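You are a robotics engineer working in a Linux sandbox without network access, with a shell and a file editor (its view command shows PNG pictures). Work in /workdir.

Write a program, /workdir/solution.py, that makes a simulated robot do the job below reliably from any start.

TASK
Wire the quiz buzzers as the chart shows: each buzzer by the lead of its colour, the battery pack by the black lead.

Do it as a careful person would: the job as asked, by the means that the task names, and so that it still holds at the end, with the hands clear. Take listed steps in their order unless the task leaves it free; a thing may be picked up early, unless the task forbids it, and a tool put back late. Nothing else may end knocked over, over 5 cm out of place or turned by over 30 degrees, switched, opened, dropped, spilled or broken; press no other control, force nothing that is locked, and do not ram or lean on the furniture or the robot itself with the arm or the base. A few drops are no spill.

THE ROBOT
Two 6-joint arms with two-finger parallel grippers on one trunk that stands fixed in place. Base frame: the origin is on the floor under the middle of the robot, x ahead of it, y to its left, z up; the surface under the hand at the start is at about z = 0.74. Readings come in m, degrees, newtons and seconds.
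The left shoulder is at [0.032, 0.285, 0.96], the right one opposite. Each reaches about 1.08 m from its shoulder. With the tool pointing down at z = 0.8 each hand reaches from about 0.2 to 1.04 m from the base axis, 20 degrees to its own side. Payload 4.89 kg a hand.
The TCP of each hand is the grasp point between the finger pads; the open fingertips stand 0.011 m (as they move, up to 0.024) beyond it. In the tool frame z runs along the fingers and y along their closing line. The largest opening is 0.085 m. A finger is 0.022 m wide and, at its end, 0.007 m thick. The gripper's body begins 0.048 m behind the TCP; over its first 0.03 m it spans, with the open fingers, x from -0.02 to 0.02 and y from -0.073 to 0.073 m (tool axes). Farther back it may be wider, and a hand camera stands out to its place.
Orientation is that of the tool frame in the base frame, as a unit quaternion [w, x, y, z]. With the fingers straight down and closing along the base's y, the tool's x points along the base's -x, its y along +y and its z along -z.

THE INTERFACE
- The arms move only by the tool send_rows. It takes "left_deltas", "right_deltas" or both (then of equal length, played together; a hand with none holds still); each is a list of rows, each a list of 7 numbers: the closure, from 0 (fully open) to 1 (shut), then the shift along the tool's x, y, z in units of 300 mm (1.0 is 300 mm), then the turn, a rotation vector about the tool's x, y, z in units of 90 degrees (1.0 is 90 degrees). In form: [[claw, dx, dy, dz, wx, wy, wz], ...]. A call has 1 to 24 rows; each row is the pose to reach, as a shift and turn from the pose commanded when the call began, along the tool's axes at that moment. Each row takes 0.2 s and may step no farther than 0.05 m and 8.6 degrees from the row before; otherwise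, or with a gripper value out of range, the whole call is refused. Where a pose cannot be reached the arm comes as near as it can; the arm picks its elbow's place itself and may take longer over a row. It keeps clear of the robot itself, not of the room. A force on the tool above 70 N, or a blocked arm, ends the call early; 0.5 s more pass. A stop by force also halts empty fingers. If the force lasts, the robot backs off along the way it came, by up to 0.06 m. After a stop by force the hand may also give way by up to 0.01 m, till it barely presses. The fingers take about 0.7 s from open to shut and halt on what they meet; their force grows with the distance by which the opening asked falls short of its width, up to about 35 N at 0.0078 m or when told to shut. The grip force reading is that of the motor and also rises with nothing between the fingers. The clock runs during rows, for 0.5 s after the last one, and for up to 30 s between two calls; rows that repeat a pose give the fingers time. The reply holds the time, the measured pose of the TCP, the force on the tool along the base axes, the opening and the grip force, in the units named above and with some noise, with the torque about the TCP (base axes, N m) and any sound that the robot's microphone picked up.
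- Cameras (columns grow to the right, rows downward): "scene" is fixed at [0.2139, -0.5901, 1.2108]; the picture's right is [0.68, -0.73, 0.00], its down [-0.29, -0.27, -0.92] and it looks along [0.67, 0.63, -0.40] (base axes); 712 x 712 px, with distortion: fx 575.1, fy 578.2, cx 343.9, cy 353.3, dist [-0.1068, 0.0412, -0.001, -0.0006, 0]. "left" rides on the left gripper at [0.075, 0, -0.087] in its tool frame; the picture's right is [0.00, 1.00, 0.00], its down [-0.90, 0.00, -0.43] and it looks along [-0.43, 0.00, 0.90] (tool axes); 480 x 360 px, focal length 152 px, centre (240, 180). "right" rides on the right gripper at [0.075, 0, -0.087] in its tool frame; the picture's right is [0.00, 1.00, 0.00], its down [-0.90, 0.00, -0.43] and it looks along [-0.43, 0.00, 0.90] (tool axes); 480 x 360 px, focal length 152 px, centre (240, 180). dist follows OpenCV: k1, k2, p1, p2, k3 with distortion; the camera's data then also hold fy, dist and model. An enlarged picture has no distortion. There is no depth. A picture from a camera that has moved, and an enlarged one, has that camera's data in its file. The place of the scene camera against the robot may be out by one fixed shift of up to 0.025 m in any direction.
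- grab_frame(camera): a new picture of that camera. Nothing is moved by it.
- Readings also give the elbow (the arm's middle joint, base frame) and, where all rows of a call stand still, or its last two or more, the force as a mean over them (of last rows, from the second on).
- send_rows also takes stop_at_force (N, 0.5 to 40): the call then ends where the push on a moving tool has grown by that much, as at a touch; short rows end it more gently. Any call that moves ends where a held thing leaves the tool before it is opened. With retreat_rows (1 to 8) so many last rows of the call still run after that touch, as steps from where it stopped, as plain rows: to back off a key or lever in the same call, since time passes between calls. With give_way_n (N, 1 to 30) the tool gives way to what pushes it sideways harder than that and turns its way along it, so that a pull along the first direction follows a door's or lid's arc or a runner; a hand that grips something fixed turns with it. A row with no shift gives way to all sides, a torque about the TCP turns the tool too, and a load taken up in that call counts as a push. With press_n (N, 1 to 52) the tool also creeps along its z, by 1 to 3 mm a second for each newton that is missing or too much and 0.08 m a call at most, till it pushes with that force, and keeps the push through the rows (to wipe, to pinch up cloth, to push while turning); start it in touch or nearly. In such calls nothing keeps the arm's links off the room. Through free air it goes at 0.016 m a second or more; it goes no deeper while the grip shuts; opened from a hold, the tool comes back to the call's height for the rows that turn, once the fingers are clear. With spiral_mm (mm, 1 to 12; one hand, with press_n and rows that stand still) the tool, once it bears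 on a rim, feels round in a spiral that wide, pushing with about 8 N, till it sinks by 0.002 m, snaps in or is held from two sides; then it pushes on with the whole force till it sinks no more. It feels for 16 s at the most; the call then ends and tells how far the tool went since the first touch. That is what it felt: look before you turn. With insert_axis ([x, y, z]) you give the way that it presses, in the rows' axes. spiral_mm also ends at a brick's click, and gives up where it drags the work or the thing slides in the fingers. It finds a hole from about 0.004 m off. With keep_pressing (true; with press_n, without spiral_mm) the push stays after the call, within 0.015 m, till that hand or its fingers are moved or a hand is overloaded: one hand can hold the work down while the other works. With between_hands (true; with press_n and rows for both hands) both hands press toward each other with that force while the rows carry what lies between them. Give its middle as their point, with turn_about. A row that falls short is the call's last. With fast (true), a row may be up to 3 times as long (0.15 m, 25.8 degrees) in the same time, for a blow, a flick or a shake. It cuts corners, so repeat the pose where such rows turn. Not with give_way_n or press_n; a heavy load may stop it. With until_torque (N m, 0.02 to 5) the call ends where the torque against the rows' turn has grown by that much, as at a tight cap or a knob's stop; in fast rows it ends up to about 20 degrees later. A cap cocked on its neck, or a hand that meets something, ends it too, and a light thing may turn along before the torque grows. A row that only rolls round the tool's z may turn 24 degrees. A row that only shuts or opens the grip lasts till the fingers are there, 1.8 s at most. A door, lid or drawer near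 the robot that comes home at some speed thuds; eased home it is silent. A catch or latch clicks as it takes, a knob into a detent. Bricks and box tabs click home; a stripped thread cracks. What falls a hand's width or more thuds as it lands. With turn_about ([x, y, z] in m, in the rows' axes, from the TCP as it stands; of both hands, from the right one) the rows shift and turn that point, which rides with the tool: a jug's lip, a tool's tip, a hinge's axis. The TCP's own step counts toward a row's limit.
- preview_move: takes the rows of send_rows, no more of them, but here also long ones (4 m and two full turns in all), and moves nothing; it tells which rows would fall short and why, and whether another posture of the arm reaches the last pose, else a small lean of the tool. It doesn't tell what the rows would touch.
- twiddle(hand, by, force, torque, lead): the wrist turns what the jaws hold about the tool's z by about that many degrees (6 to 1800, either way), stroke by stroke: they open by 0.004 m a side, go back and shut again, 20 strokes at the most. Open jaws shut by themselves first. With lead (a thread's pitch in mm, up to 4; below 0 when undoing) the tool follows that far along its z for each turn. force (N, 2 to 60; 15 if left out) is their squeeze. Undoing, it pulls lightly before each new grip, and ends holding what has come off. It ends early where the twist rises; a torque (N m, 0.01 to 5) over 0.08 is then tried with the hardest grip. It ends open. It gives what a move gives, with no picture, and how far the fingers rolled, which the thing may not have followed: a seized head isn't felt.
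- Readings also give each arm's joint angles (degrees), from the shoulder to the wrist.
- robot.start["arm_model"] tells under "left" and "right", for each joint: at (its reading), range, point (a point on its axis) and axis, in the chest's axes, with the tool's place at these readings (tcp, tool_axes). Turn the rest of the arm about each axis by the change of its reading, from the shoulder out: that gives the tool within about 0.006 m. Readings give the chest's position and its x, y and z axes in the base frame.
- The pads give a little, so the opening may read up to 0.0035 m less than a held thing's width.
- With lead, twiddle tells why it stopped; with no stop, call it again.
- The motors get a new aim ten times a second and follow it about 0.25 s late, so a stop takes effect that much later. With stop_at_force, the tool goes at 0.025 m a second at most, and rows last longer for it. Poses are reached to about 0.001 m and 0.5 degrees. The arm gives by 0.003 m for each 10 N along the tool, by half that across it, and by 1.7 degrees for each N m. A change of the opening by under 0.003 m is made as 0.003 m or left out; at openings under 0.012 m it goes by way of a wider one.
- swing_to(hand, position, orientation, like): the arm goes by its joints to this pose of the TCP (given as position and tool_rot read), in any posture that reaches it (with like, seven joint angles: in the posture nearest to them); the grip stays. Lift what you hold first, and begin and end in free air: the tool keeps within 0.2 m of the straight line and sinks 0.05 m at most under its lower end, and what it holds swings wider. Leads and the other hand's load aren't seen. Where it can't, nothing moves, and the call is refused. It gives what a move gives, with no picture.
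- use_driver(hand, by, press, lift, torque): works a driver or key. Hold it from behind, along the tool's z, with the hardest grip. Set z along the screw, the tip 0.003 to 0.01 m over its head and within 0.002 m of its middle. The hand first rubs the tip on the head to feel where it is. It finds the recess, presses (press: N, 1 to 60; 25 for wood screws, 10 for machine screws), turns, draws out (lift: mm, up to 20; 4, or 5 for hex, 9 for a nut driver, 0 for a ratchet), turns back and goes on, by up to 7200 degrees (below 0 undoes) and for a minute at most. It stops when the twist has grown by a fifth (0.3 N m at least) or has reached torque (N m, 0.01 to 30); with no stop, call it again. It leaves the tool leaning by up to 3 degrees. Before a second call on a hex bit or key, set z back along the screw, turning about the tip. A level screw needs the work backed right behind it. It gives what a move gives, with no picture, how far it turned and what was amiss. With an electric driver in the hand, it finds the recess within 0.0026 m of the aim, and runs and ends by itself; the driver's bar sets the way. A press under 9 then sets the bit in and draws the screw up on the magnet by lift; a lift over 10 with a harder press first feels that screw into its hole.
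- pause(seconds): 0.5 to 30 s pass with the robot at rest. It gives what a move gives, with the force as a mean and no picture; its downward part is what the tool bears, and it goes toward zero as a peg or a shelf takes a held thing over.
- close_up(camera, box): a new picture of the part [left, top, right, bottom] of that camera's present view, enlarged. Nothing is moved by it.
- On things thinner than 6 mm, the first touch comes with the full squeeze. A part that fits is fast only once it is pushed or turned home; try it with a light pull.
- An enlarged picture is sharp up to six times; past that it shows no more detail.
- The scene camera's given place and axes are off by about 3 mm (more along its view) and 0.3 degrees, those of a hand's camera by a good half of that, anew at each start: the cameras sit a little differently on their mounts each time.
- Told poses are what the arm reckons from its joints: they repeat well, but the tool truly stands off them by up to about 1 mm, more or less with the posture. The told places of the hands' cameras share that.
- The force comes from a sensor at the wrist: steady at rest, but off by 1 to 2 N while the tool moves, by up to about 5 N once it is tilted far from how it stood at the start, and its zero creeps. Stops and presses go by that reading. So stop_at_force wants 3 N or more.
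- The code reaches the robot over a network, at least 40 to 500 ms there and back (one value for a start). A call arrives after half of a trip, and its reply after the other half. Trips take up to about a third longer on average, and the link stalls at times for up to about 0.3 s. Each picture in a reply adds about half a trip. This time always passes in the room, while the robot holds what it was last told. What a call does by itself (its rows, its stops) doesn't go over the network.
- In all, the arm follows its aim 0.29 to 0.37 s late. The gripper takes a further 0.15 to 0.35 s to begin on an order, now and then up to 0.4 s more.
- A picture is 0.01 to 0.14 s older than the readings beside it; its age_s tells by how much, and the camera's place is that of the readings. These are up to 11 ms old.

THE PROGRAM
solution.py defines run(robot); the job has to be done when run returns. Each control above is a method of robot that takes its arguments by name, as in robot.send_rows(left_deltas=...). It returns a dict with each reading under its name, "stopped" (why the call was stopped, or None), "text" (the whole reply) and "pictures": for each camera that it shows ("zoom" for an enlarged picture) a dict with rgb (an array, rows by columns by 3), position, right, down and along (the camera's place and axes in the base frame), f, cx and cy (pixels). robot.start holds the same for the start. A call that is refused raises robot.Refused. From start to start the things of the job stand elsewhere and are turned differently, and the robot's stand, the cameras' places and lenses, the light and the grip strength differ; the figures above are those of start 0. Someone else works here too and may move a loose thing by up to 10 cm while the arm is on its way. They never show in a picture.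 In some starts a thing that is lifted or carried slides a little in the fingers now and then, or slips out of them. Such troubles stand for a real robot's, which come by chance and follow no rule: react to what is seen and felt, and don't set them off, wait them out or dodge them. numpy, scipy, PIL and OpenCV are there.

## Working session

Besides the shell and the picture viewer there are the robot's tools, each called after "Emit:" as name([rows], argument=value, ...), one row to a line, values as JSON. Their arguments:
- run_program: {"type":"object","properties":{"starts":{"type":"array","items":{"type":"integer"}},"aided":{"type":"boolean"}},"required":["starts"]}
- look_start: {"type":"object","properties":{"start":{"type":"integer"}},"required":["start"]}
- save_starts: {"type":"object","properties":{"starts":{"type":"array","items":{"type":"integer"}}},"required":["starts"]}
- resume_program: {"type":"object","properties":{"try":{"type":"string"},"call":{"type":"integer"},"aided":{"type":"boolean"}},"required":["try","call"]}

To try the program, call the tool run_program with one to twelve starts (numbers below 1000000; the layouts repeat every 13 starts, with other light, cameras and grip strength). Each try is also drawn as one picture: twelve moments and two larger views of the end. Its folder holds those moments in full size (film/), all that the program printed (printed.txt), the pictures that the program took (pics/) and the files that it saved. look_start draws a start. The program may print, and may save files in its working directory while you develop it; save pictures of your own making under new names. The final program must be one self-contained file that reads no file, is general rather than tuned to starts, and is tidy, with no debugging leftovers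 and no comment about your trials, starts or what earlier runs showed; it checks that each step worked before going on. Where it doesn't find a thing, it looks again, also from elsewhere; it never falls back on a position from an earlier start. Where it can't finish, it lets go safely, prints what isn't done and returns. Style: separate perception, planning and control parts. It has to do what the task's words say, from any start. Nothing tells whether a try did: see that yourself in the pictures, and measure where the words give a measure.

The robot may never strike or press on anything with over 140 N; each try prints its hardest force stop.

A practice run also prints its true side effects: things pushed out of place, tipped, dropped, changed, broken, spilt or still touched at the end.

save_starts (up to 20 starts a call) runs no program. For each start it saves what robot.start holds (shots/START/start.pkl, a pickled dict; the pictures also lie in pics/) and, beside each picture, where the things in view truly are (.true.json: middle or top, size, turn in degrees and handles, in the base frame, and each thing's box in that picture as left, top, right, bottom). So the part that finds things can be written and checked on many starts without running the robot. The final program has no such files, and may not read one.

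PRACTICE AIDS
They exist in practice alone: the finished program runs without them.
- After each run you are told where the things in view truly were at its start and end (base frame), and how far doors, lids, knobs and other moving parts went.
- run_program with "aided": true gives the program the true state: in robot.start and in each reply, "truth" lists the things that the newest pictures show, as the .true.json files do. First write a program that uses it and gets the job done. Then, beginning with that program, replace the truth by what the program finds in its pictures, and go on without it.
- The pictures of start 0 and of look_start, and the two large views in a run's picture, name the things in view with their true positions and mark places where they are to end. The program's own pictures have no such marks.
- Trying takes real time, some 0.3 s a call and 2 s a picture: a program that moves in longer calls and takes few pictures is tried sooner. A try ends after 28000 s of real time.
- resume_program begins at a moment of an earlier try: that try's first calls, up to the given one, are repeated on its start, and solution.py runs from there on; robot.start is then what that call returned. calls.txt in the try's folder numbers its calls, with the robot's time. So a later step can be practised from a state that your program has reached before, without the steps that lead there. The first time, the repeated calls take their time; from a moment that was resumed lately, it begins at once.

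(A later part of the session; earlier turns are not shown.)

```bash
mkdir -p /workdir/dev; cd /workdir; cat > dev/base.py <<'E'
import numpy as np, pickle, time
from scipy.spatial.transform import Rotation as Rot

def quat_to_mat(q):
    return Rot.from_quat([q[1], q[2], q[3], q[0]]).as_matrix()
DOWN = np.diag([-1.0, 1.0, -1.0])
def down(yaw=0.0, pitch=0.0):
    # pitch>0: fingers point forward (+x at yaw 0)
    return Rot.from_euler('z', yaw, degrees=True).as_matrix() @ Rot.from_euler('y', -pitch, degrees=True).as_matrix() @ DOWN

class Bot:
    def __init__(s, robot):
        s.r = robot; s.last = robot.start; s.claw = {'left':0.0,'right':0.0}; s.n=0
    def pose(s, h):
        return np.array(s.last[h+'_position']), quat_to_mat(s.last[h+'_tool_rot'])
    def rows(s, h, p, R, claw=None, step=0.04, turn=8.0, minrows=1):
        p0, R0 = s.pose(h)
        if claw is not None: s.claw[h]=claw
        d = R0.T @ (np.array(p)-p0); w = Rot.from_matrix(R0.T@R).as_rotvec(degrees=True)
        n = max(minrows, int(np.ceil(max(np.linalg.norm(d)/step, np.linalg.norm(w)/turn))))
        return [[s.claw[h], *(d*k/n/0.3), *(w*k/n/90)] for k in range(1,n+1)]
    def move(s, h, p, R, claw=None, step=0.04, turn=8.0, minrows=1, **kw):
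        while True:
            rows = s.rows(h,p,R,claw,step,turn,minrows)
            t=time.time()
            s.last = s.r.send_rows(**{h+'_deltas': [[float(x) for x in r] for r in rows[:24]]}, **kw)
            print('move',h,len(rows),'real %.1f'%(time.time()-t), 't',s.last['time'], s.last[h+'_position'], s.last[h+'_force'], s.last[h+'_grip_width'], s.last['stopped'], list(s.last['pictures']))
            if len(rows)<=24 or s.last['stopped']: return s.last
    def save(s, name, pic):
        pickle.dump(dict(pic), open(name+'.pkl','wb'))
    def grab(s, cam, name):
        t=time.time(); r=s.r.grab_frame(camera=cam); s.save(name, r['pictures'][cam]); print('grab real %.1f'%(time.time()-t)); return r['pictures'][cam]
    def zoom(s, cam, box, name):
        t=time.time(); r=s.r.close_up(camera=cam, box=[int(b) for b in box]); p=r['pictures']['zoom']; s.save(name,p); print('zoom real %.1f'%(time.time()-t), p['rgb'].shape,p['f'],p['cx'],p['cy']); return p
def project(pic, P):
    d=np.array(P)-pic['position']; z=d@pic['along']
    return np.array([pic['cx']+pic['f']*(d@pic['right'])/z, pic['cy']+pic['f']*(d@pic['down'])/z]).T
E
cat dev/base.py > solution.py; cat >> solution.py <<'E'

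def run(robot):
    b=Bot(robot)
    r=b.move('left',[0.80,0.30,1.0],down(0,-15))
    print(r['text']); print(list(r.keys()))
    p=b.grab('left','L_over')
    b.zoom('left',[120,40,360,220],'L_z2')
    b.zoom('left',[200,100,280,160],'L_z6')
    b.zoom('left',[180,80,300,200],'L_zsq')
    b.move('right',[0.80,-0.22,1.0],down(0,-15))
    b.grab('right','R_over')
    b.zoom('right',[80,0,400,240],'R_z')
    b.move('right',[0.64,-0.17,0.90],down(0,10))
    b.grab('right','R_front')
    b.zoom('right',[160,100,320,220],'R_frontz')
    b.move('right',[0.78,0.0,0.90],down(0,10))
    b.grab('right','R_unit')
    b.zoom('right',[200,100,360,220],'R_unitz')
    r=b.r.grab_frame(camera='scene'); print(r['text']); print(list(r.keys()))
E
```

```text
(no output)
```

Emit:
run_program(starts=[0])

```text
start 0: the program ran to its end; ended at 18 s after 15 calls; force stops 0; side effects: none; picture: runs/002_start0/film.png
truly, at the start (base frame, m): black lead middle [1.006, 0.385, 0.744]; black plug middle [0.852, 0.388, 0.748], turned 117.0 degrees; black plug middle [0.919, 0.26, 0.748], turned 116.0 degrees; red lead middle [0.975, 0.279, 0.743]; red plug middle [0.833, 0.316, 0.748], turned 93.0 degrees; red plug middle [0.837, 0.228, 0.748], turned 93.0 degrees; yellow lead middle [0.872, -0.139, 0.744]; yellow plug middle [0.808, -0.005, 0.748], turned 51.0 degrees; yellow plug middle [0.761, -0.063, 0.748], turned 51.0 degrees; green lead middle [1.033, -0.242, 0.744]; green plug middle [0.894, -0.248, 0.748], turned 108.0 degrees; green plug middle [0.917, -0.318, 0.748], turned 108.0 degrees; blue lead middle [0.906, -0.257, 0.743]; blue plug middle [0.765, -0.287, 0.748], turned 117.0 degrees; blue plug middle [0.799, -0.353, 0.748], turned 117.0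 degrees
truly, at the end (base frame, m): black lead middle [1.006, 0.385, 0.744]; black plug middle [0.852, 0.388, 0.748], turned 117.0 degrees; black plug middle [0.919, 0.26, 0.748], turned 116.0 degrees; red lead middle [0.975, 0.279, 0.743]; red plug middle [0.833, 0.316, 0.748], turned 93.0 degrees; red plug middle [0.837, 0.228, 0.748], turned 93.0 degrees; yellow lead middle [0.872, -0.139, 0.744]; yellow plug middle [0.808, -0.005, 0.748], turned 51.0 degrees; yellow plug middle [0.761, -0.063, 0.748], turned 51.0 degrees; green lead middle [1.033, -0.242, 0.744]; green plug middle [0.894, -0.248, 0.748], turned 108.0 degrees; green plug middle [0.917, -0.318, 0.748], turned 108.0 degrees; blue lead middle [0.906, -0.257, 0.743]; blue plug middle [0.765, -0.287, 0.748], turned 117.0 degrees; blue plug middle [0.799, -0.353, 0.748], turned 117.0 degrees; wiring chart middle [1.178, 0.019, 0.873], turned -89.0 degrees
move left 8 real 3.5 t 2.5 [0.8001, 0.2996, 0.9996] [-0.5, -0.1, 0.5] 0.0853 None []
time: 2.5
left_position: [0.8001, 0.2996, 0.9996]
left_tool_rot: [-0.13, 0.001, 0.991, 0.0]
left_force: [-0.5, -0.1, 0.5]
left_torque: [0.02, -0.11, -0.03]
left_grip_width: 0.0853
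left_finger_force: 0.0
left_joint angles: [-1.0, 47.2, 0.0, 41.3, 73.5, 90.3, -1.0]
left_elbow: [0.372, 0.4181, 1.2489]
right_position: [0.6402, -0.2545, 1.104]
right_tool_rot: [0.001, 0.0, 1.0, 0.0]
right_force: [0.5, 0.6, -0.1]
right_torque: [-0.09, 0.08, -0.01]
right_grip_width: 0.0853
right_finger_force: 0.1
right_joint angles: [3.1, 13.2, 0.0, 80.8, 94.1, 90.0, 3.1]
right_elbow: [0.157, -0.4079, 1.3739]
left joints allow a turn about the tool's z of: [170.0, -170.0]
chest position: [0.0001, 0.0, 0.9601]
chest axes: [[1.0, 0.0, 0.0], [0.0, 1.0, 0.0001], [0.0, -0.0001, 1.0]]
['stopped', 'text', 'time', 'left_position', 'left_tool_rot', 'left_force', 'left_torque', 'left_grip_width', 'left_finger_force', 'left_joint angles', 'left_elbow', 'right_position', 'right_tool_rot', 'right_force', 'right_torque', 'right_grip_width', 'right_finger_force', 'right_joint angles', 'right_elbow', "left joints allow a turn about the tool's z of", 'chest position', 'chest axes', 'pictures']
grab real 1.0
zoom real 0.9 (360, 480, 3) 304.7 240.0 280.0
zoom real 1.0 (360, 480, 3) 914.0 240.0 480.0
zoom real 1.0 (360, 480, 3) 457.0 240.0 300.0
move right 5 real 2.9 t 8.2 [0.7997, -0.2205, 1.0001] [0.2, 0.6, -0.4] 0.0853 None []
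grab real 0.7
zoom real 0.9 (360, 480, 3) 228.5 240.0 270.0
move right 5 real 2.1 t 12.5 [0.6406, -0.1682, 0.8994] [0.4, 1.0, 1.5] 0.0853 None []
grab real 1.2
zoom real 1.1 (360, 480, 3) 457.0 240.0 240.0
move right 6 real 2.5 t 16.1 [0.7797, 0.0002, 0.9004] [0.5, 0.6, 1.1] 0.0853 None []
grab real 0.7
zoom real 0.8 (360, 480, 3) 457.0 120.0 240.0
taken
['stopped', 'text', 'taken', 'pictures']
```

```bash
cd /workdir; ls -R runs/002_start0; cat runs/002_start0/calls.txt; cat > dev/mont.py <<'E'
import sys,pickle,numpy as np
from PIL import Image, ImageDraw
def load(f):
    if f.endswith('.pkl'): return Image.fromarray(pickle.load(open(f,'rb'))['rgb'])
    return Image.open(f).convert('RGB')
def mont(files,out,cols=3,scale=1.0):
    ims=[load(f) for f in files]
    ims=[i.resize((int(i.width*scale),int(i.height*scale)),Image.LANCZOS) for i in ims]
    w=max(i.width for i in ims);h=max(i.height for i in ims)
    rows=(len(ims)+cols-1)//cols
    M=Image.new('RGB',(w*min(cols,len(ims)),h*rows))
    for k,(i,f) in enumerate(zip(ims,files)):
        ImageDraw.Draw(i).text((3,3),f.split('/')[-1],fill=(255,0,255))
        M.paste(i,((k%cols)*w,(k//cols)*h))
    M.save(out)
if __name__=='__main__':
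    mont(sys.argv[4:],sys.argv[1],int(sys.argv[2]),float(sys.argv[3]))
E
python3 dev/mont.py tmp/a.png 3 1 runs/002_start0/pics/*.png
```

```text
runs/002_start0:
L_over.pkl
L_z2.pkl
L_z6.pkl
L_zsq.pkl
R_front.pkl
R_frontz.pkl
R_over.pkl
R_unit.pkl
R_unitz.pkl
R_z.pkl
calls.txt
film
film.png
pics
printed.txt
solution.py

runs/002_start0/film:
00_0s.png
01_0s.png
02_5s.png
03_5s.png
04_5s.png
05_12s.png
06_12s.png
07_18s.png
08_18s.png
09_18s.png
10_18s.png
11_18s.png

runs/002_start0/pics:
000_left.json
000_left.png
000_right.json
000_right.png
000_scene.json
000_scene.png
002_left.json
002_left.png
003_zoom.json
003_zoom.png
004_zoom.json
004_zoom.png
005_zoom.json
005_zoom.png
008_right.json
008_right.png
009_zoom.json
009_zoom.png
012_right.json
012_right.png
013_zoom.json
013_zoom.png
015_right.json
015_right.png
016_zoom.json
016_zoom.png
017_scene.json
017_scene.png
1 2.5 s send_rows
2 2.9 s grab_frame
3 3.6 s close_up
4 4.4 s close_up
5 5.0 s close_up
6 8.2 s send_rows
7 8.6 s grab_frame
8 9.3 s close_up
9 12.5 s send_rows
10 12.9 s grab_frame
11 13.5 s close_up
12 16.1 s send_rows
13 16.5 s grab_frame
14 17.2 s close_up
15 17.8 s grab_frame
```

View /workdir/tmp/a.png

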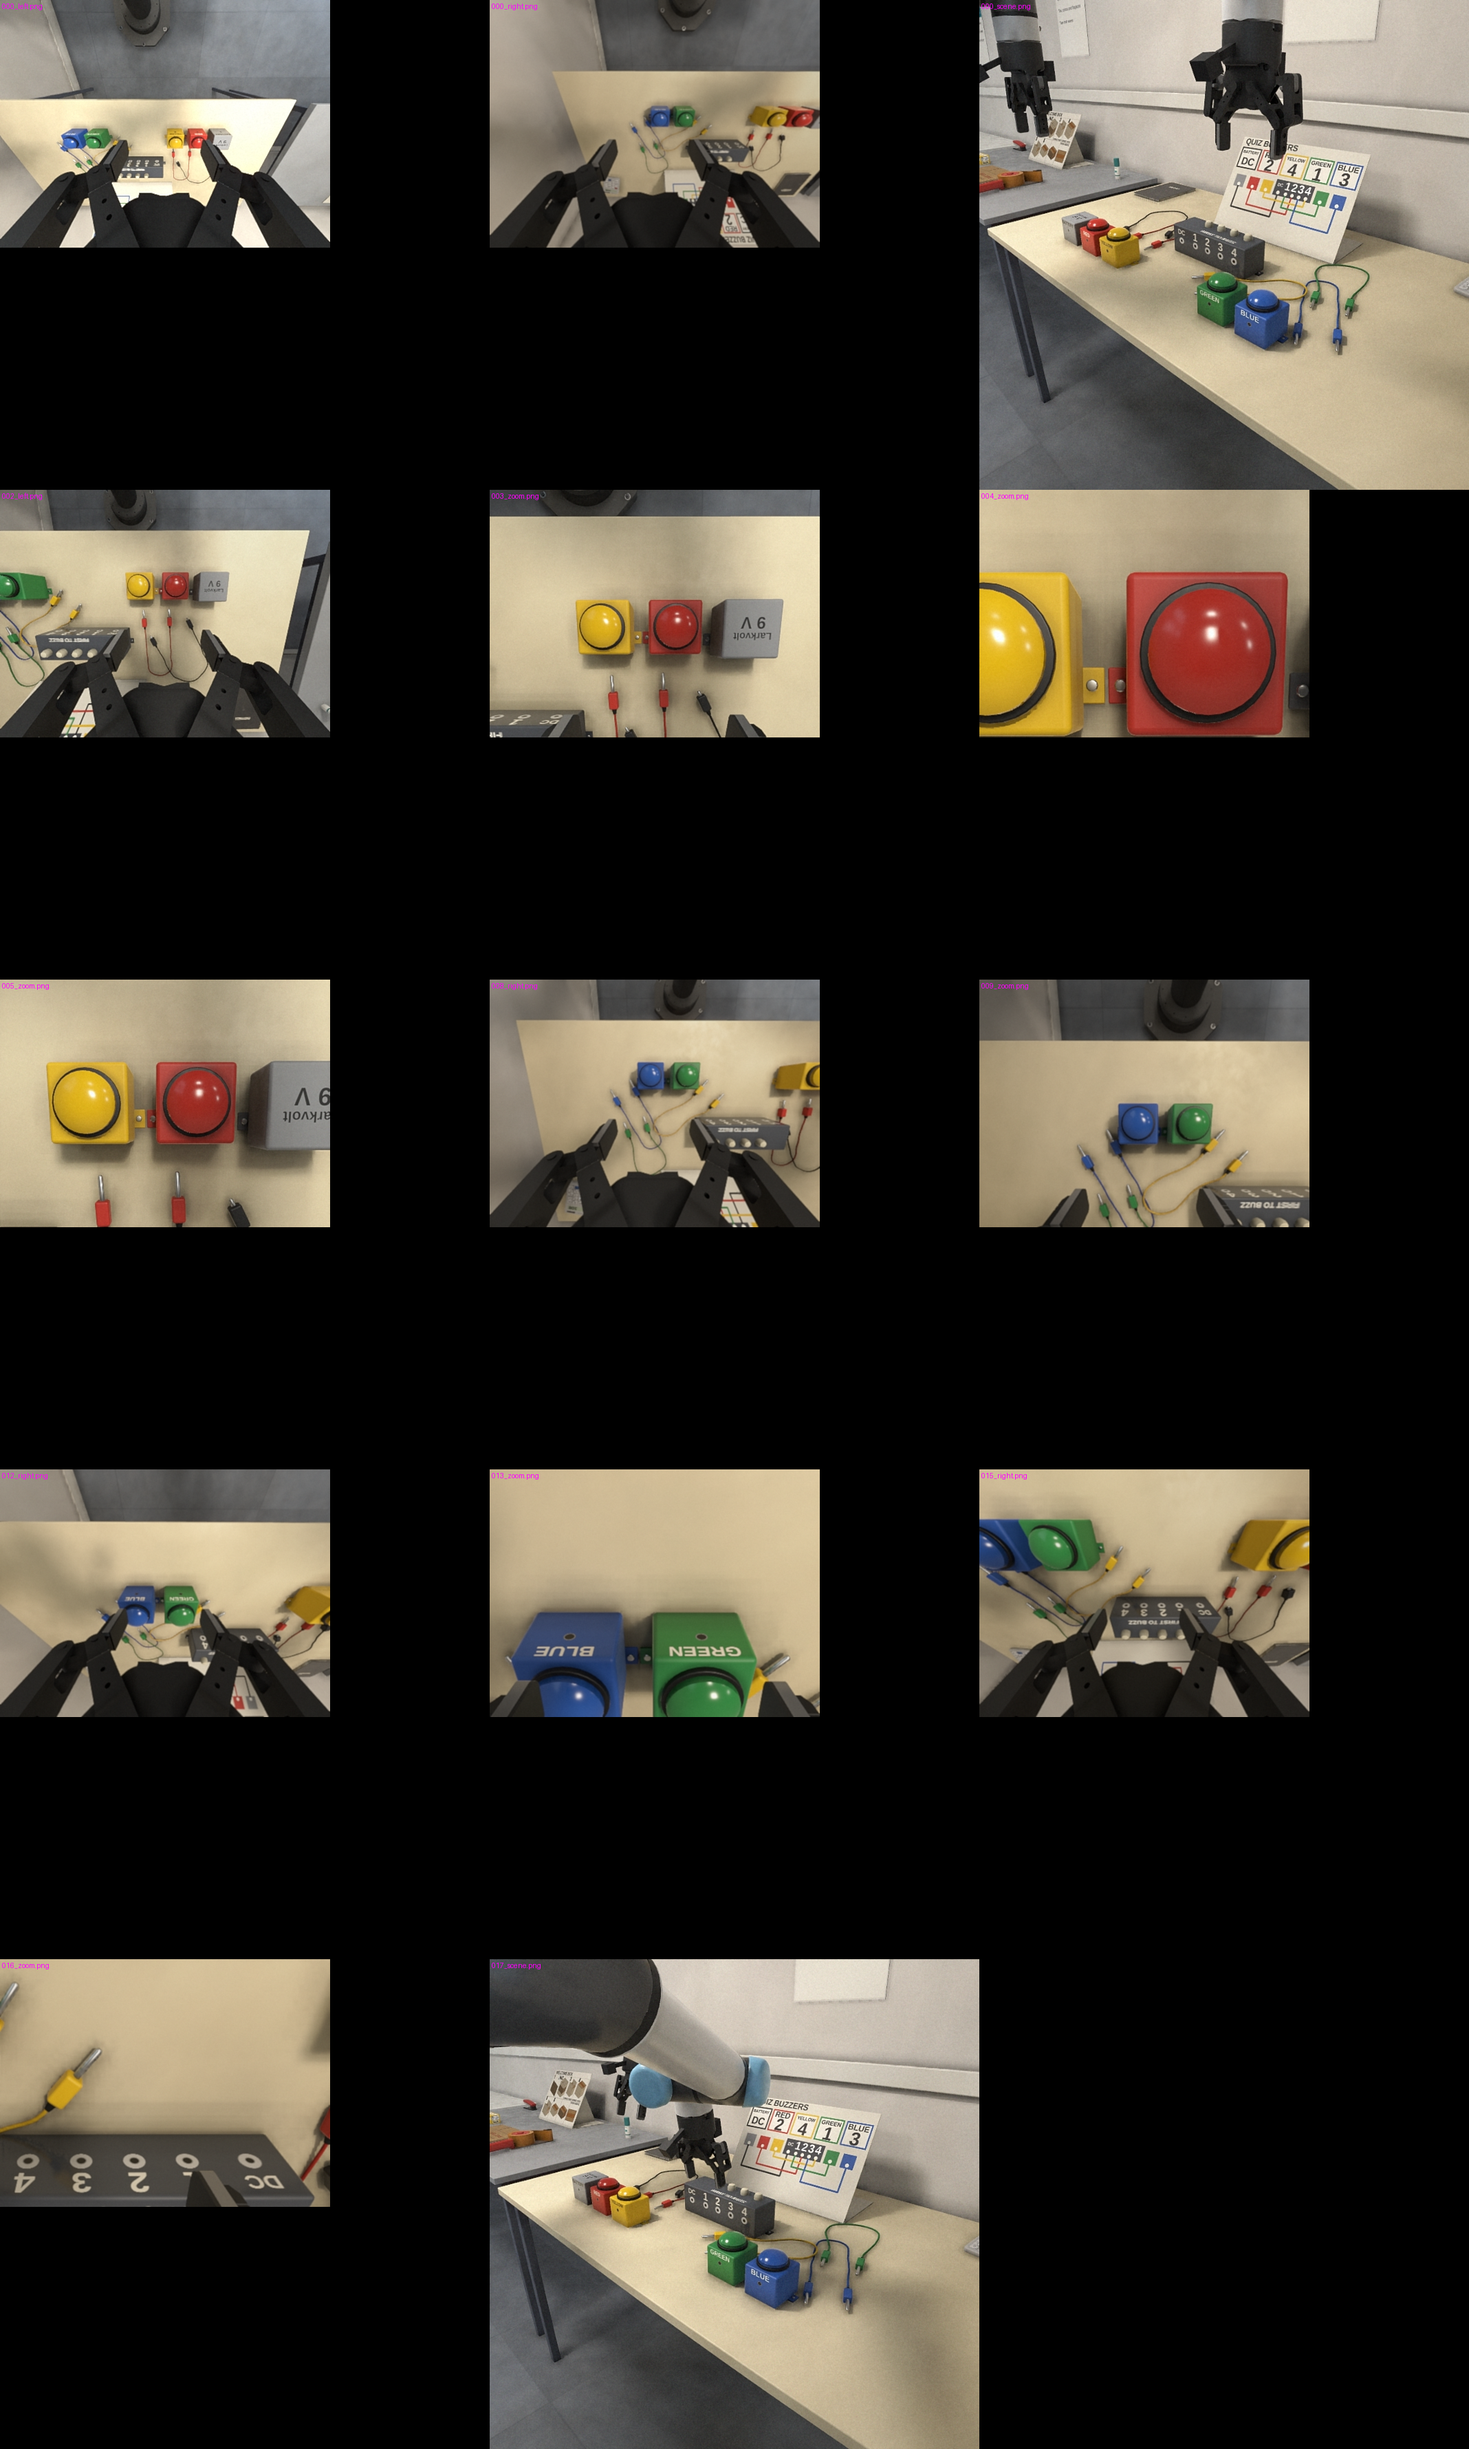

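```bash
cd /workdir; cat >> dev/base.py <<'E'
def zoom_at(b, cam, P, k, name):
    p,R=b.pose(cam)
    c=p+R@np.array([0.075,0,-0.087]); al=R@np.array([-0.43,0,0.9028]); dn=R@np.array([-0.9028,0,-0.43]); rt=R[:,1]
    u,v=project(dict(position=c,along=al,down=dn,right=rt,f=152.3,cx=240,cy=180),P)
    w,h=480/k,360/k
    l=int(np.clip(u-w/2,0,480-w)); t=int(np.clip(v-h/2,0,360-h))
    return b.zoom(cam,[l,t,l+w,t+h],name)
E
cat dev/base.py > solution.py; cat >> solution.py <<'E'

def run(robot):
    b=Bot(robot)
    b.move('right',[0.5,-0.4,1.05],down(0,0))
    h='left'
    for i,(x,y,z,pt) in enumerate([(0.62,0.30,0.80,30),(0.62,0.36,0.85,10),(0.62,0.24,0.90,0)]):
        b.move(h,[x,y,z],down(0,pt)); b.move(h,[x,y,z],down(0,pt))
        zoom_at(b,h,[0.70,0.30,0.78],3,f'red{i}')
        zoom_at(b,h,[0.70,0.39,0.78],3,f'bat{i}')
    for i,(x,y,z,pt) in enumerate([(0.78,0.06,0.90,0),(0.79,0.08,0.82,20)]):
        b.move(h,[x,y,z],down(0,pt)); b.move(h,[x,y,z],down(0,pt))
        zoom_at(b,h,[0.88,0.06,0.77],2,f'unit{i}')
        zoom_at(b,h,[0.88,0.11,0.77],6,f'unitz{i}')
    b.move(h,[0.79,0.08,0.92],down(0,0))
    b.move(h,[0.92,0.26,0.88],down(0,-20))
    zoom_at(b,h,[0.837,0.228,0.748],6,'redplug')
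    zoom_at(b,h,[0.919,0.26,0.748],6,'blackplug')
    b.move(h,[0.837,0.228,0.90],down(-100,0))
    b.move(h,[0.837,0.228,0.86],down(-170,0),claw=0.6)
    zoom_at(b,h,[0.837,0.228,0.748],6,'redplug2')
    b.grab(h,'hover')
E
```

```text
(no output)
```

Emit:
run_program(starts=[0])

```text
start 0: the program ran to its end; ended at 38 s after 29 calls; force stops 0; side effects: none; picture: runs/003_start0/film.png
truly, at the start (base frame, m): black lead middle [1.006, 0.385, 0.744]; black plug middle [0.852, 0.388, 0.748], turned 117.0 degrees; black plug middle [0.919, 0.26, 0.748], turned 116.0 degrees; red lead middle [0.975, 0.279, 0.743]; red plug middle [0.833, 0.316, 0.748], turned 93.0 degrees; red plug middle [0.837, 0.228, 0.748], turned 93.0 degrees; yellow lead middle [0.872, -0.139, 0.744]; yellow plug middle [0.808, -0.005, 0.748], turned 51.0 degrees; yellow plug middle [0.761, -0.063, 0.748], turned 51.0 degrees; green lead middle [1.033, -0.242, 0.744]; green plug middle [0.894, -0.248, 0.748], turned 108.0 degrees; green plug middle [0.917, -0.318, 0.748], turned 108.0 degrees; blue lead middle [0.906, -0.257, 0.743]; blue plug middle [0.765, -0.287, 0.748], turned 117.0 degrees; blue plug middle [0.799, -0.353, 0.748], turned 117.0 degrees
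truly, at the end (base frame, m): black lead middle [1.006, 0.385, 0.744]; black plug middle [0.852, 0.388, 0.748], turned 117.0 degrees; black plug middle [0.919, 0.26, 0.748], turned 116.0 degrees; red lead middle [0.975, 0.279, 0.743]; red plug middle [0.833, 0.316, 0.748], turned 93.0 degrees; red plug middle [0.837, 0.228, 0.748], turned 93.0 degrees; yellow lead middle [0.872, -0.139, 0.744]; yellow plug middle [0.808, -0.005, 0.748], turned 51.0 degrees; yellow plug middle [0.761, -0.063, 0.748], turned 51.0 degrees; green lead middle [1.033, -0.242, 0.744]; green plug middle [0.894, -0.248, 0.748], turned 108.0 degrees; green plug middle [0.917, -0.318, 0.748], turned 108.0 degrees; blue lead middle [0.906, -0.257, 0.743]; blue plug middle [0.765, -0.287, 0.748], turned 117.0 degrees; blue plug middle [0.799, -0.353, 0.748], turned 117.0 degrees; wiring chart middle [1.178, 0.019, 0.873], turned -89.0 degrees
move right 6 real 1.4 t 2.1 [0.5001, -0.3999, 1.0504] [0.7, 0.4, 0.3] 0.0853 None []
move left 9 real 1.8 t 5.0 [0.6197, 0.3, 0.7998] [0.7, -1.0, 0.2] 0.0853 None []
move left 1 real 0.8 t 6.3 [0.6198, 0.2997, 0.7995] [0.5, -0.8, 0.2] 0.0853 None []
zoom real 1.2 (360, 480, 3) 457.0 243.0 36.0
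zoom real 0.7 (360, 480, 3) 457.0 24.0 39.0
move left 3 real 1.2 t 9.2 [0.6198, 0.3607, 0.8499] [-0.2, -0.5, 0.0] 0.0853 None []
move left 1 real 0.8 t 10.4 [0.6204, 0.3598, 0.8504] [0.0, -0.5, 0.0] 0.0853 None []
zoom real 0.7 (360, 480, 3) 457.0 369.0 66.0
zoom real 0.7 (360, 480, 3) 457.0 177.0 66.0
move left 4 real 1.6 t 13.7 [0.6195, 0.2405, 0.9003] [-0.2, 0.2, 0.0] 0.0853 None []
move left 1 real 0.7 t 14.9 [0.6203, 0.2394, 0.9006] [-0.1, 0.0, -0.2] 0.0853 None []
zoom real 0.6 (360, 480, 3) 457.0 132.0 90.0
zoom real 0.8 (360, 480, 3) 457.0 -33.0 90.0
move left 7 real 1.7 t 18.6 [0.7798, 0.0602, 0.8998] [-0.2, 0.0, 0.4] 0.0853 None []
move left 1 real 1.3 t 19.9 [0.7798, 0.0602, 0.8997] [-0.4, 0.2, 0.4] 0.0853 None []
zoom real 0.6 (360, 480, 3) 304.7 240.0 108.0
zoom real 0.8 (360, 480, 3) 914.0 72.0 -36.0
move left 3 real 1.2 t 22.8 [0.791, 0.0803, 0.8211] [0.4, -0.3, -0.1] 0.0853 None []
move left 1 real 0.8 t 24.1 [0.7902, 0.0797, 0.8194] [0.4, -0.2, 0.0] 0.0853 None []
zoom real 1.0 (360, 480, 3) 304.7 270.0 98.0
zoom real 0.8 (360, 480, 3) 914.0 114.0 -72.0
move left 3 real 1.3 t 26.9 [0.7893, 0.079, 0.9195] [-0.2, 0.0, -0.4] 0.0853 None []
move left 6 real 1.3 t 29.0 [0.879, 0.2062, 0.8913] [-0.2, -0.2, -0.1] 0.0853 None []
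zoom real 0.7 (360, 480, 3) 914.0 162.0 336.0
zoom real 1.0 (360, 480, 3) 914.0 54.0 42.0
move left 13 real 2.5 t 34.1 [0.8365, 0.2274, 0.9006] [0.0, -0.1, -0.1] 0.0853 None []
move left 9 real 1.8 t 36.9 [0.8367, 0.2277, 0.8606] [-0.5, -0.1, 0.3] 0.0343 None []
zoom real 1.1 (360, 480, 3) 914.0 246.0 264.0
grab real 0.8
```

```bash
cd /workdir/runs/003_start0; python3 ../../dev/mont.py ../../tmp/a.png 3 1 red0.pkl bat0.pkl red2.pkl unit0.pkl unit1.pkl unitz1.pkl redplug.pkl blackplug.pkl redplug2.pkl hover.pkl
```

```text
(no output)
```

View /workdir/tmp/a.png

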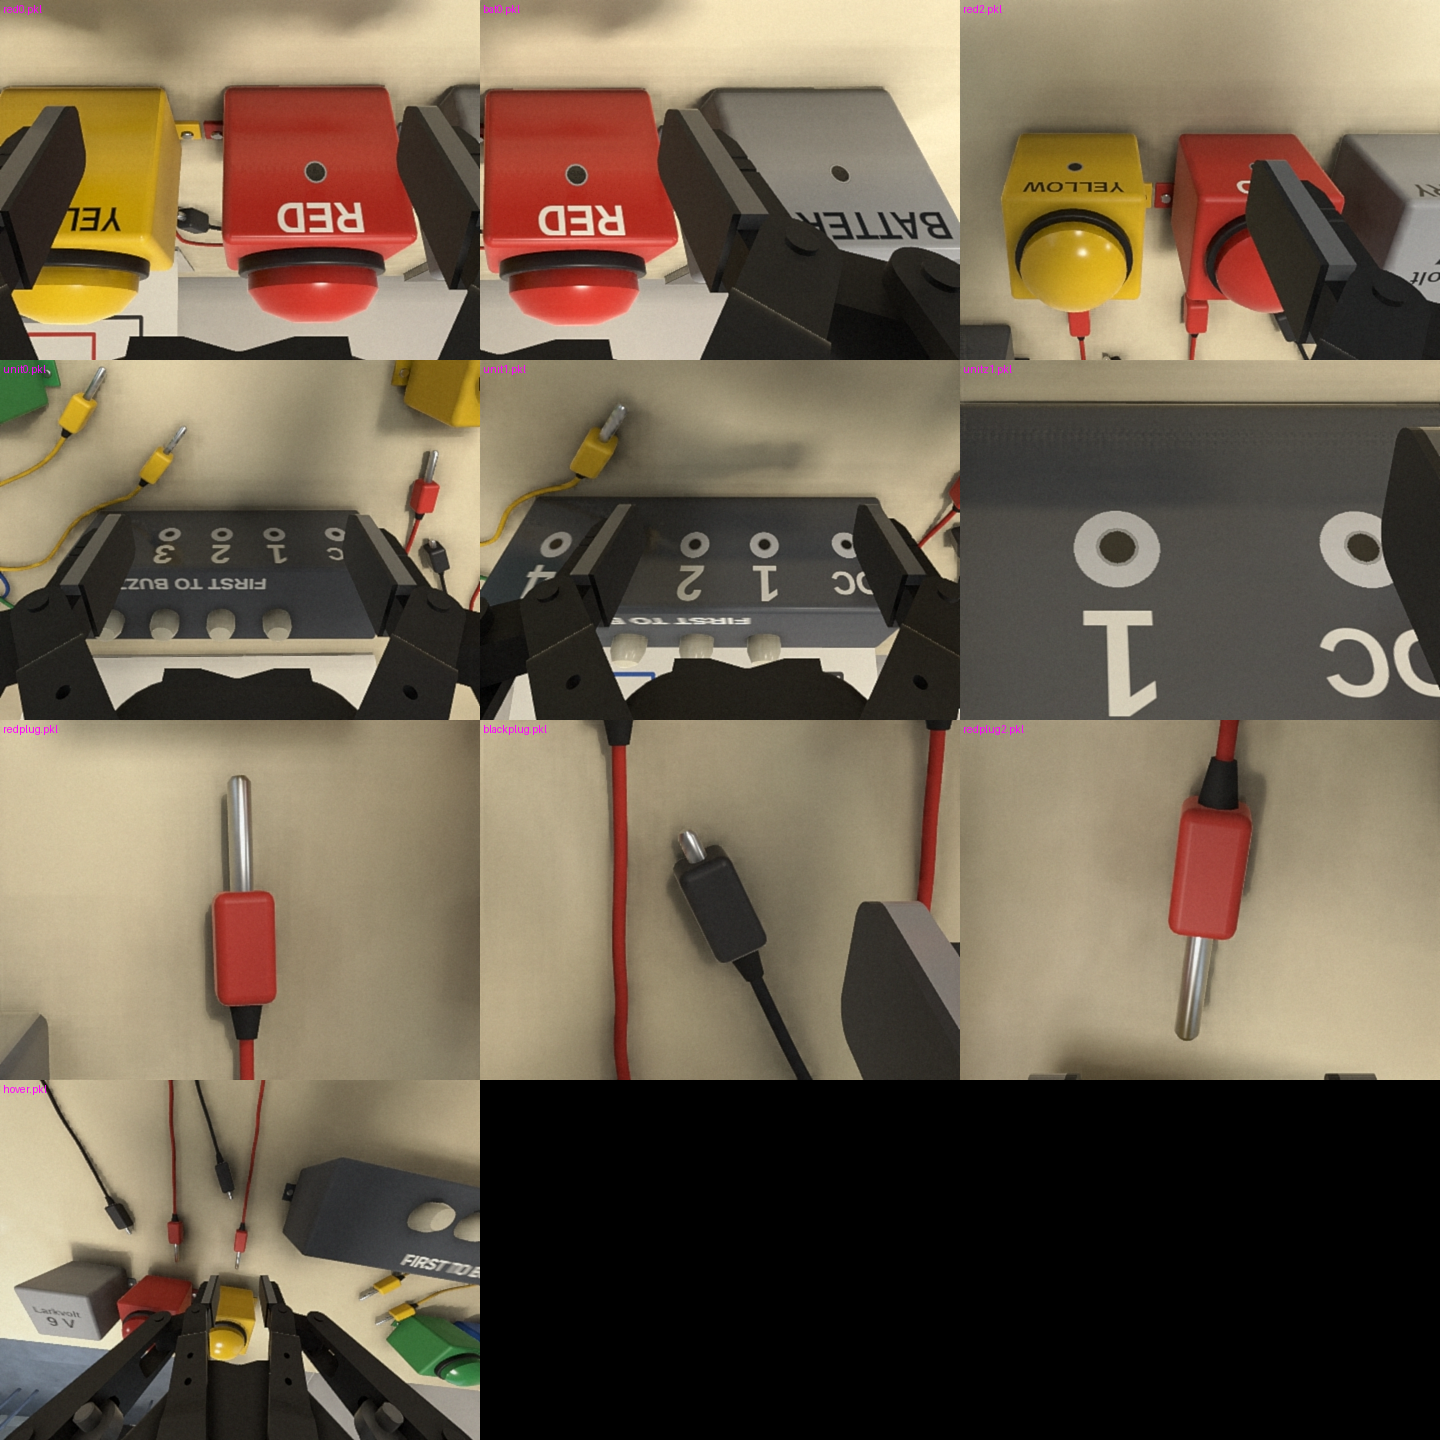

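```bash
cd /workdir; cat > dev/geo.py <<'E'
import numpy as np, pickle, cv2, json
from PIL import Image, ImageDraw
def L(f):
    if f.endswith('.png'):
        d=json.load(open(f[:-4]+'.json')); d={k:(np.array(v) if isinstance(v,list) else v) for k,v in d.items()}; d['rgb']=np.array(Image.open(f).convert('RGB')); return d
    return pickle.load(open(f,'rb'))
def project(pic,P):
    d=np.asarray(P,float)-pic['position']; z=d@pic['along']
    return np.stack([pic['cx']+pic['f']*(d@pic['right'])/z, pic['cy']+pic['f']*(d@pic['down'])/z],-1)
def ray(pic,u,v):
    d=pic['along']+(u-pic['cx'])/pic['f']*pic['right']+(v-pic['cy'])/pic['f']*pic['down']; return d/np.linalg.norm(d)
def hit(pic,u,v,axis,val):
    d=ray(pic,u,v); return pic['position']+d*(val-pic['position'][axis])/d[axis]
def tri(obs):
    A=np.zeros((3,3));b=np.zeros(3)
    for p,u,v in obs:
        d=ray(p,u,v);M=np.eye(3)-np.outer(d,d);A+=M;b+=M@p['position']
    P=np.linalg.solve(A,b); return P,[np.round(project(p,P)-(u,v),1) for p,u,v in obs]
def rect(pic,o,a,b,w,h,res):
    i,j=np.meshgrid(np.arange(int(w/res)),np.arange(int(h/res)))
    P=np.array(o)+(i[...,None]+.5)*res*np.array(a)+(j[...,None]+.5)*res*np.array(b)
    uv=project(pic,P).astype(np.float32)-0.5
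    return cv2.remap(pic['rgb'],uv[...,0],uv[...,1],cv2.INTER_CUBIC)
E
python3 - <<'E'
import sys; sys.path.insert(0,'dev')
from geo import *
np.set_printoptions(precision=4,suppress=True)
D='runs/003_start0/'
r0,b0,r1,b1,r2,u0,u1,uz0,uz1=[L(D+n+'.pkl') for n in 'red0 bat0 red1 bat1 red2 unit0 unit1 unitz0 unitz1'.split()]
def dark(p,u,v,r=14):
    g=cv2.cvtColor(p['rgb'],cv2.COLOR_RGB2GRAY).astype(float) if False else p['rgb'].max(2).astype(float)
    u,v=int(u),int(v); w=g[v-r:v+r,u-r:u+r]; m=w<(w.min()+np.median(w))/2
    n,lab,st,c=cv2.connectedComponentsWithStats(m.astype(np.uint8)); k=lab[r,r] or 1
    return c[k]+[u-r+.5,v-r+.5], st[k]
P=hit(r0,315,172,0,0.70); print(P, project(r1,P), project(b1,P))
a,s=dark(r0,315,172); print(a,s)
for x in (0.69,0.70,0.71): print(x,hit(r0,*a,0,x), project(r1,hit(r0,*a,0,x)))
print('bottom edge',hit(r0,305,87,2,0.74),hit(r2,120,134,2,0.74),hit(r2,280,135,2,0.74), hit(b0,320,89,2,.74))
print('unit bottom',hit(u1,100,138,2,0.74),hit(u1,380,139,2,0.74),hit(u0,240,151,2,0.74),hit(uz1,240,44,2,.74))
for (a,b) in [((170,174),None),((222,174),(214,184)),((273,174),(284,184)),((335,174),(366,184))]:
    if b: print(tri([(u0,*a),(u1,*b)]))
E
```

```text
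[0.7    0.331  0.7777] [305.8234 175.3354] [113.8234 175.3354]
[315.6098 172.0644] [  5   5  19  18 264]
0.69 [0.69   0.3296 0.781 ] [300.2394 166.0887]
0.7 [0.7    0.3312 0.7778] [306.3462 175.3808]
0.71 [0.71   0.3329 0.7746] [311.9952 183.9762]
bottom edge [0.6963 0.3295 0.74  ] [0.6938 0.2314 0.74  ] [0.6945 0.3322 0.74  ] [0.6963 0.4365 0.74  ]
unit bottom [ 0.8715 -0.0448  0.74  ] [0.8723 0.1621 0.74  ] [0.8693 0.0612 0.74  ] [0.8696 0.1115 0.74  ]
(array([0.8649, 0.0457, 0.7808]), [array([-0.4, -0.1]), array([0.6, 0.2])])
(array([0.8657, 0.0892, 0.7802]), [array([0.3, 0. ]), array([-0.4, -0. ])])
(array([0.8659, 0.1413, 0.78  ]), [array([ 0.2, -0. ]), array([-0.2,  0. ])])
```

```bash
cd /workdir; python3 - <<'E'
import sys; sys.path.insert(0,'dev')
from geo import *
np.set_printoptions(precision=4,suppress=True)
D='runs/003_start0/'
r0,b0,r1,b1,r2,u0,u1,uz0,uz1,rp,bp,rp2=[L(D+n+'.pkl') for n in 'red0 bat0 red1 bat1 red2 unit0 unit1 unitz0 unitz1 redplug blackplug redplug2'.split()]
def grid(im,o0,o1,s0,s1,res,step=0.01):
    im=Image.fromarray(im); d=ImageDraw.Draw(im)
    for k in range(-300,300):
        v=k*step
        x=(v-o0)*s0/res
        if 0<=x<im.width: d.line([(x,0),(x,6)],fill=(255,0,255)); d.line([(x,im.height-6),(x,im.height)],fill=(255,0,255)); (k%2==0) and d.text((x-8,8),'%d'%round(v*1000),fill=(255,0,255))
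        y=(v-o1)*s1/res
        if 0<=y<im.height: d.line([(0,y),(6,y)],fill=(255,0,255)); d.text((8,y-5),'%d'%round(v*1000),fill=(255,0,255))
    return im
res=0.00033
A=grid(rect(r1,[0.693,0.46,0.84],[0,-1,0],[0,0,-1],0.24,0.11,res),0.46,0.84,-1,-1,res)
B=grid(rect(b1,[0.693,0.50,0.84],[0,-1,0],[0,0,-1],0.24,0.11,res),0.50,0.84,-1,-1,res)
C=grid(rect(u1,[0.866,0.19,0.84],[0,-1,0],[0,0,-1],0.26,0.11,res),0.19,0.84,-1,-1,res)
o=L('runs/002_start0/L_z2.pkl')
E_=grid(rect(o,[0.66,0.16,0.81],[0,1,0],[1,0,0],0.32,0.14,0.00045),0.16,0.66,1,1,0.00045)
M=Image.new('RGB',(1520,680)); M.paste(A,(0,0)); M.paste(B,(790,0)); M.paste(C,(0,340)); M.paste(E_,(790,340)); M.save('tmp/a.png')
print('plug red: tip',hit(rp,238,55,2,.748),'front',hit(rp,244,173,2,.756),'rear',hit(rp,245,284,2,.756),'L',hit(rp,215,230,2,.755),'R',hit(rp,275,230,2,.755),'relief end',hit(rp,246,319,2,.748),'pinLR',hit(rp,229,120,2,.748),hit(rp,252,120,2,.748),'cable',hit(rp,240,340,2,.748),hit(rp,254,340,2,.748))
print('plug blk: tip',hit(bp,205,111,2,.748),'front',hit(bp,221,145,2,.756),'rear',hit(bp,264,236,2,.756),'relief end',hit(bp,276,259,2,.748))
print('hole', hit(uz1,140,187,0,.866),hit(uz1,175,187,0,.866),hit(uz1,136,187,0,.866),hit(uz1,179,187,0,.866),hit(uz1,114,187,0,.866),hit(uz1,200,187,0,.866))
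E
```

```text
plug red: tip [0.8034 0.2268 0.748 ] front [0.8333 0.2281 0.756 ] rear [0.8623 0.2289 0.756 ] L [0.8481 0.2209 0.755 ] R [0.8481 0.2366 0.755 ] relief end [0.8732 0.2301 0.748 ] pinLR [0.8198 0.2247 0.748 ] [0.8198 0.2308 0.748 ] cable [0.8791 0.2285 0.748 ] [0.8791 0.2324 0.748 ]
plug blk: tip [0.8979 0.2493 0.748 ] front [0.9053 0.2526 0.756 ] rear [0.932  0.2656 0.756 ] relief end [0.9427 0.2714 0.748 ]
hole [0.866  0.0861 0.7803] [0.866  0.0935 0.7803] [0.866  0.0852 0.7803] [0.866  0.0943 0.7803] [0.866  0.0806 0.7803] [0.866  0.0987 0.7803]
```

View /workdir/tmp/a.png

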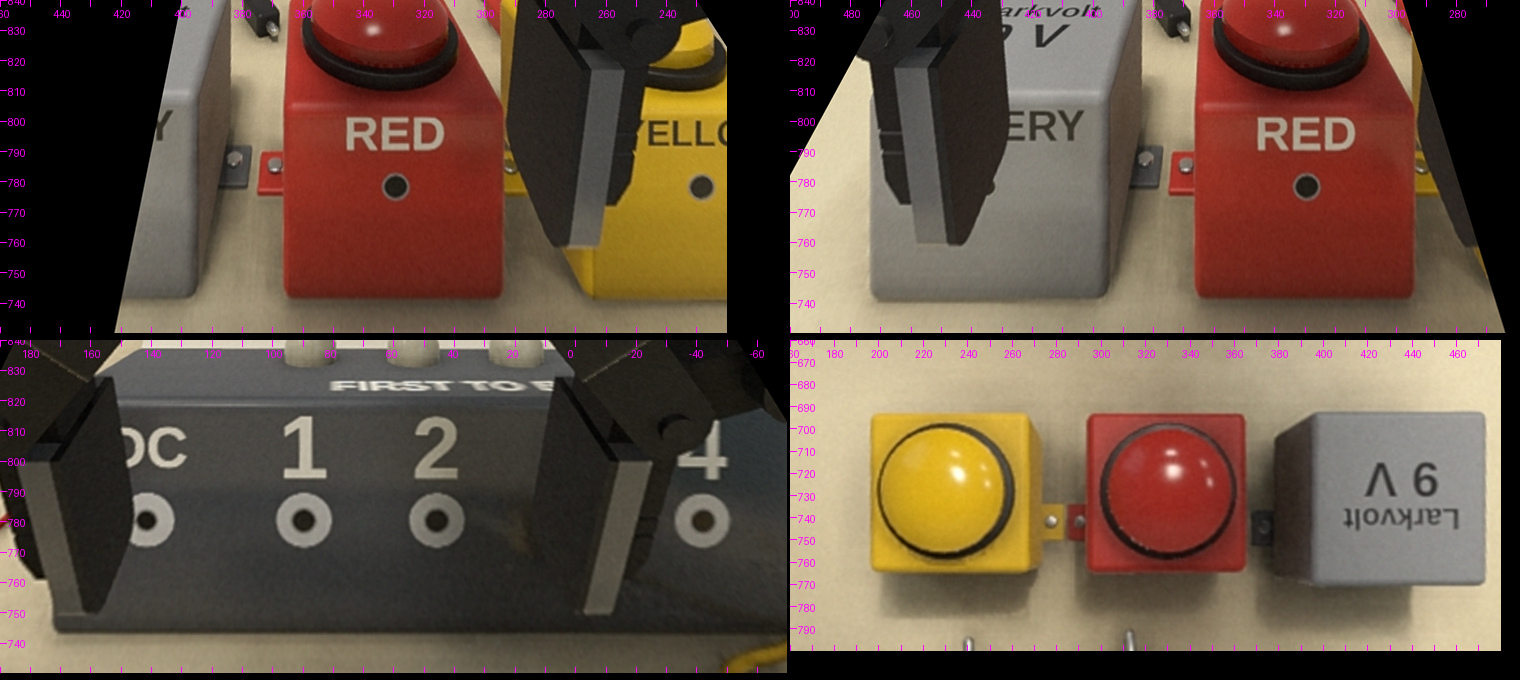

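```bash
cd /workdir; cat dev/base.py > solution.py; cat >> solution.py <<'E'

def tr(b,name):
    r=b.r.grab_frame(camera='scene'); b.save(name+'_scene',r['pictures']['scene'])
    for t in r.get('truth',[]):
        if 'red' in t['name']: print('   ',name,t)
def run(robot):
    b=Bot(robot)
    h='left'
    b.move('right',[0.5,-0.4,1.05],down(0,0))
    P=np.array([0.847,0.2285,0.766])
    b.move(h,[P[0],P[1],0.90],down(-90),claw=0.6)
    b.move(h,[P[0],P[1],0.82],down(-177),claw=0.6)
    print(b.last['text'])
    b.move(h,P,down(-177),step=0.015)
    zoom_at(b,h,P-[0,0,.018],4,'g0')
    b.move(h,P,down(-177),claw=1.0)
    print(b.last['text'])
    zoom_at(b,h,P-[0,0,.018],4,'g1')
    b.move(h,[P[0],P[1],0.88],down(-177),step=0.025)
    tr(b,'lift')
    b.move(h,[0.76,0.28,0.88],down(-90),step=0.025)
    tr(b,'half')
    b.move(h,[0.635,0.329,0.88],down(0),step=0.025)
    tr(b,'turn')
    b.move(h,[0.635,0.329,0.796],down(0),step=0.025)
    b.move(h,[0.643,0.329,0.796],down(0),step=0.025)
    tr(b,'front')
    zoom_at(b,h,[0.67,0.329,0.778],6,'f0')
    zoom_at(b,h,[0.67,0.329,0.778],3,'f1')
    b.move(h,[0.683,0.329,0.796],down(0),step=0.005,stop_at_force=6)
    print(b.last['text'])
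    zoom_at(b,h,[0.68,0.329,0.778],6,'f2')
    tr(b,'in')
E
```

```text
(no output)
```

Emit:
run_program(starts=[0], aided=true)

```text
start 0: the program ran to its end; ended at 33 s after 21 calls; force stops 0; side effects: quiz red lead b is still touched; picture: runs/004_start0/film.png
truly, at the start (base frame, m): black lead middle [1.006, 0.385, 0.744]; black plug middle [0.852, 0.388, 0.748], turned 117.0 degrees; black plug middle [0.919, 0.26, 0.748], turned 116.0 degrees; red lead middle [0.975, 0.279, 0.743]; red plug middle [0.833, 0.316, 0.748], turned 93.0 degrees; red plug middle [0.837, 0.228, 0.748], turned 93.0 degrees; yellow lead middle [0.872, -0.139, 0.744]; yellow plug middle [0.808, -0.005, 0.748], turned 51.0 degrees; yellow plug middle [0.761, -0.063, 0.748], turned 51.0 degrees; green lead middle [1.033, -0.242, 0.744]; green plug middle [0.894, -0.248, 0.748], turned 108.0 degrees; green plug middle [0.917, -0.318, 0.748], turned 108.0 degrees; blue lead middle [0.906, -0.257, 0.743]; blue plug middle [0.765, -0.287, 0.748], turned 117.0 degrees; blue plug middle [0.799, -0.353, 0.748], turned 117.0 degrees
truly, at the end (base frame, m): black lead middle [0.937, 0.395, 0.746]; black plug middle [0.839, 0.408, 0.748], turned 117.0 degrees; black plug middle [0.788, 0.301, 0.75], turned 130.0 degrees; red lead middle [0.754, 0.357, 0.776]; red plug middle [0.791, 0.36, 0.748], turned 133.0 degrees; red plug middle [0.655, 0.33, 0.777], turned -90.0 degrees; yellow lead middle [0.872, -0.139, 0.744]; yellow plug middle [0.808, -0.005, 0.748], turned 51.0 degrees; yellow plug middle [0.761, -0.063, 0.748], turned 51.0 degrees; green lead middle [1.033, -0.242, 0.744]; green plug middle [0.894, -0.248, 0.748], turned 108.0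 degrees; green plug middle [0.917, -0.318, 0.748], turned 108.0 degrees; blue lead middle [0.906, -0.257, 0.743]; blue plug middle [0.765, -0.287, 0.748], turned 117.0 degrees; blue plug middle [0.799, -0.353, 0.748], turned 117.0 degrees
07], 'yaw': -91.0, 'tilt': 90, 'foot_top_z': [0.854, 0.87]}
move left 4 real 3.1 t 26.4 [0.6351, 0.3285, 0.7964] [-0.3, -0.2, 0.0] 0.016 None []
move left 1 real 1.9 t 27.8 [0.6436, 0.3294, 0.7954] [-0.5, -0.2, 0.0] 0.016 None []
    front {'name': 'red lead', 'centre': [0.753, 0.356, 0.778], 'corners': [[0.867, 0.351, 0.748], [0.863, 0.393, 0.742], [0.602, 0.344, 0.769], [0.602, 0.332, 0.774]], 'top_z': 0.817}
    front {'name': 'red plug', 'centre': [0.791, 0.36, 0.748], 'size': [0.016, 0.016, 0.07], 'yaw': 133.0, 'tilt': 90, 'foot_top_z': [0.74, 0.756]}
    front {'name': 'red plug', 'centre': [0.654, 0.329, 0.777], 'size': [0.016, 0.016, 0.07], 'yaw': -90.0, 'tilt': 90, 'foot_top_z': [0.769, 0.786]}
zoom real 0.9 (360, 480, 3) 914.0 246.0 -126.0
zoom real 0.9 (360, 480, 3) 457.0 243.0 27.0
move left 8 real 2.1 t 31.2 [0.645, 0.3293, 0.7956] [-0.8, -0.3, 0.5] 0.016 stopped in row 3 (left hand): the force on the tool changed by as much as was asked; the commanded pose now lies on the row's line, as far along as the tool got []
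time: 31.2
left_position: [0.645, 0.3293, 0.7956]
left_tool_rot: [-0.002, -0.002, 1.0, -0.003]
left_force: [-0.8, -0.3, 0.5]
left_torque: [0.01, -0.03, -0.02]
left_grip_width: 0.016
left_finger_force: 35.1
left_joint angles: [-4.5, 30.1, 0.0, 107.6, 137.5, 89.6, -4.3]
left_elbow: [0.273, 0.4299, 1.328]
right_position: [0.5003, -0.3995, 1.0498]
right_tool_rot: [0.0, 0.0, 1.0, 0.0]
right_force: [0.9, 0.6, 0.4]
right_torque: [-0.08, 0.15, -0.01]
right_grip_width: 0.0853
right_finger_force: 0.1
right_joint angles: [-15.0, -8.4, 0.0, 111.5, 103.1, 90.0, -15.0]
right_elbow: [0.002, -0.3971, 1.38]
left joints allow a turn about the tool's z of: [170.0, -180.0]
chest position: [0.0001, 0.0001, 0.9601]
chest axes: [[1.0, -0.0001, 0.0], [0.0001, 1.0, 0.0], [0.0, 0.0, 1.0]]
stopped in row 3 (left hand): the force on the tool changed by as much as was asked; the commanded pose now lies on the row's line, as far along as the tool got
zoom real 0.8 (360, 480, 3) 914.0 246.0 -168.0
    in {'name': 'red lead', 'centre': [0.754, 0.357, 0.776], 'corners': [[0.867, 0.351, 0.749], [0.863, 0.393, 0.742], [0.605, 0.343, 0.768], [0.604, 0.332, 0.774]], 'top_z': 0.814}
    in {'name': 'red plug', 'centre': [0.791, 0.36, 0.748], 'size': [0.016, 0.016, 0.07], 'yaw': 133.0, 'tilt': 90, 'foot_top_z': [0.74, 0.756]}
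    in {'name': 'red plug', 'centre': [0.655, 0.33, 0.777], 'size': [0.016, 0.016, 0.07], 'yaw': -90.0, 'tilt': 90, 'foot_top_z': [0.769, 0.786]}
```

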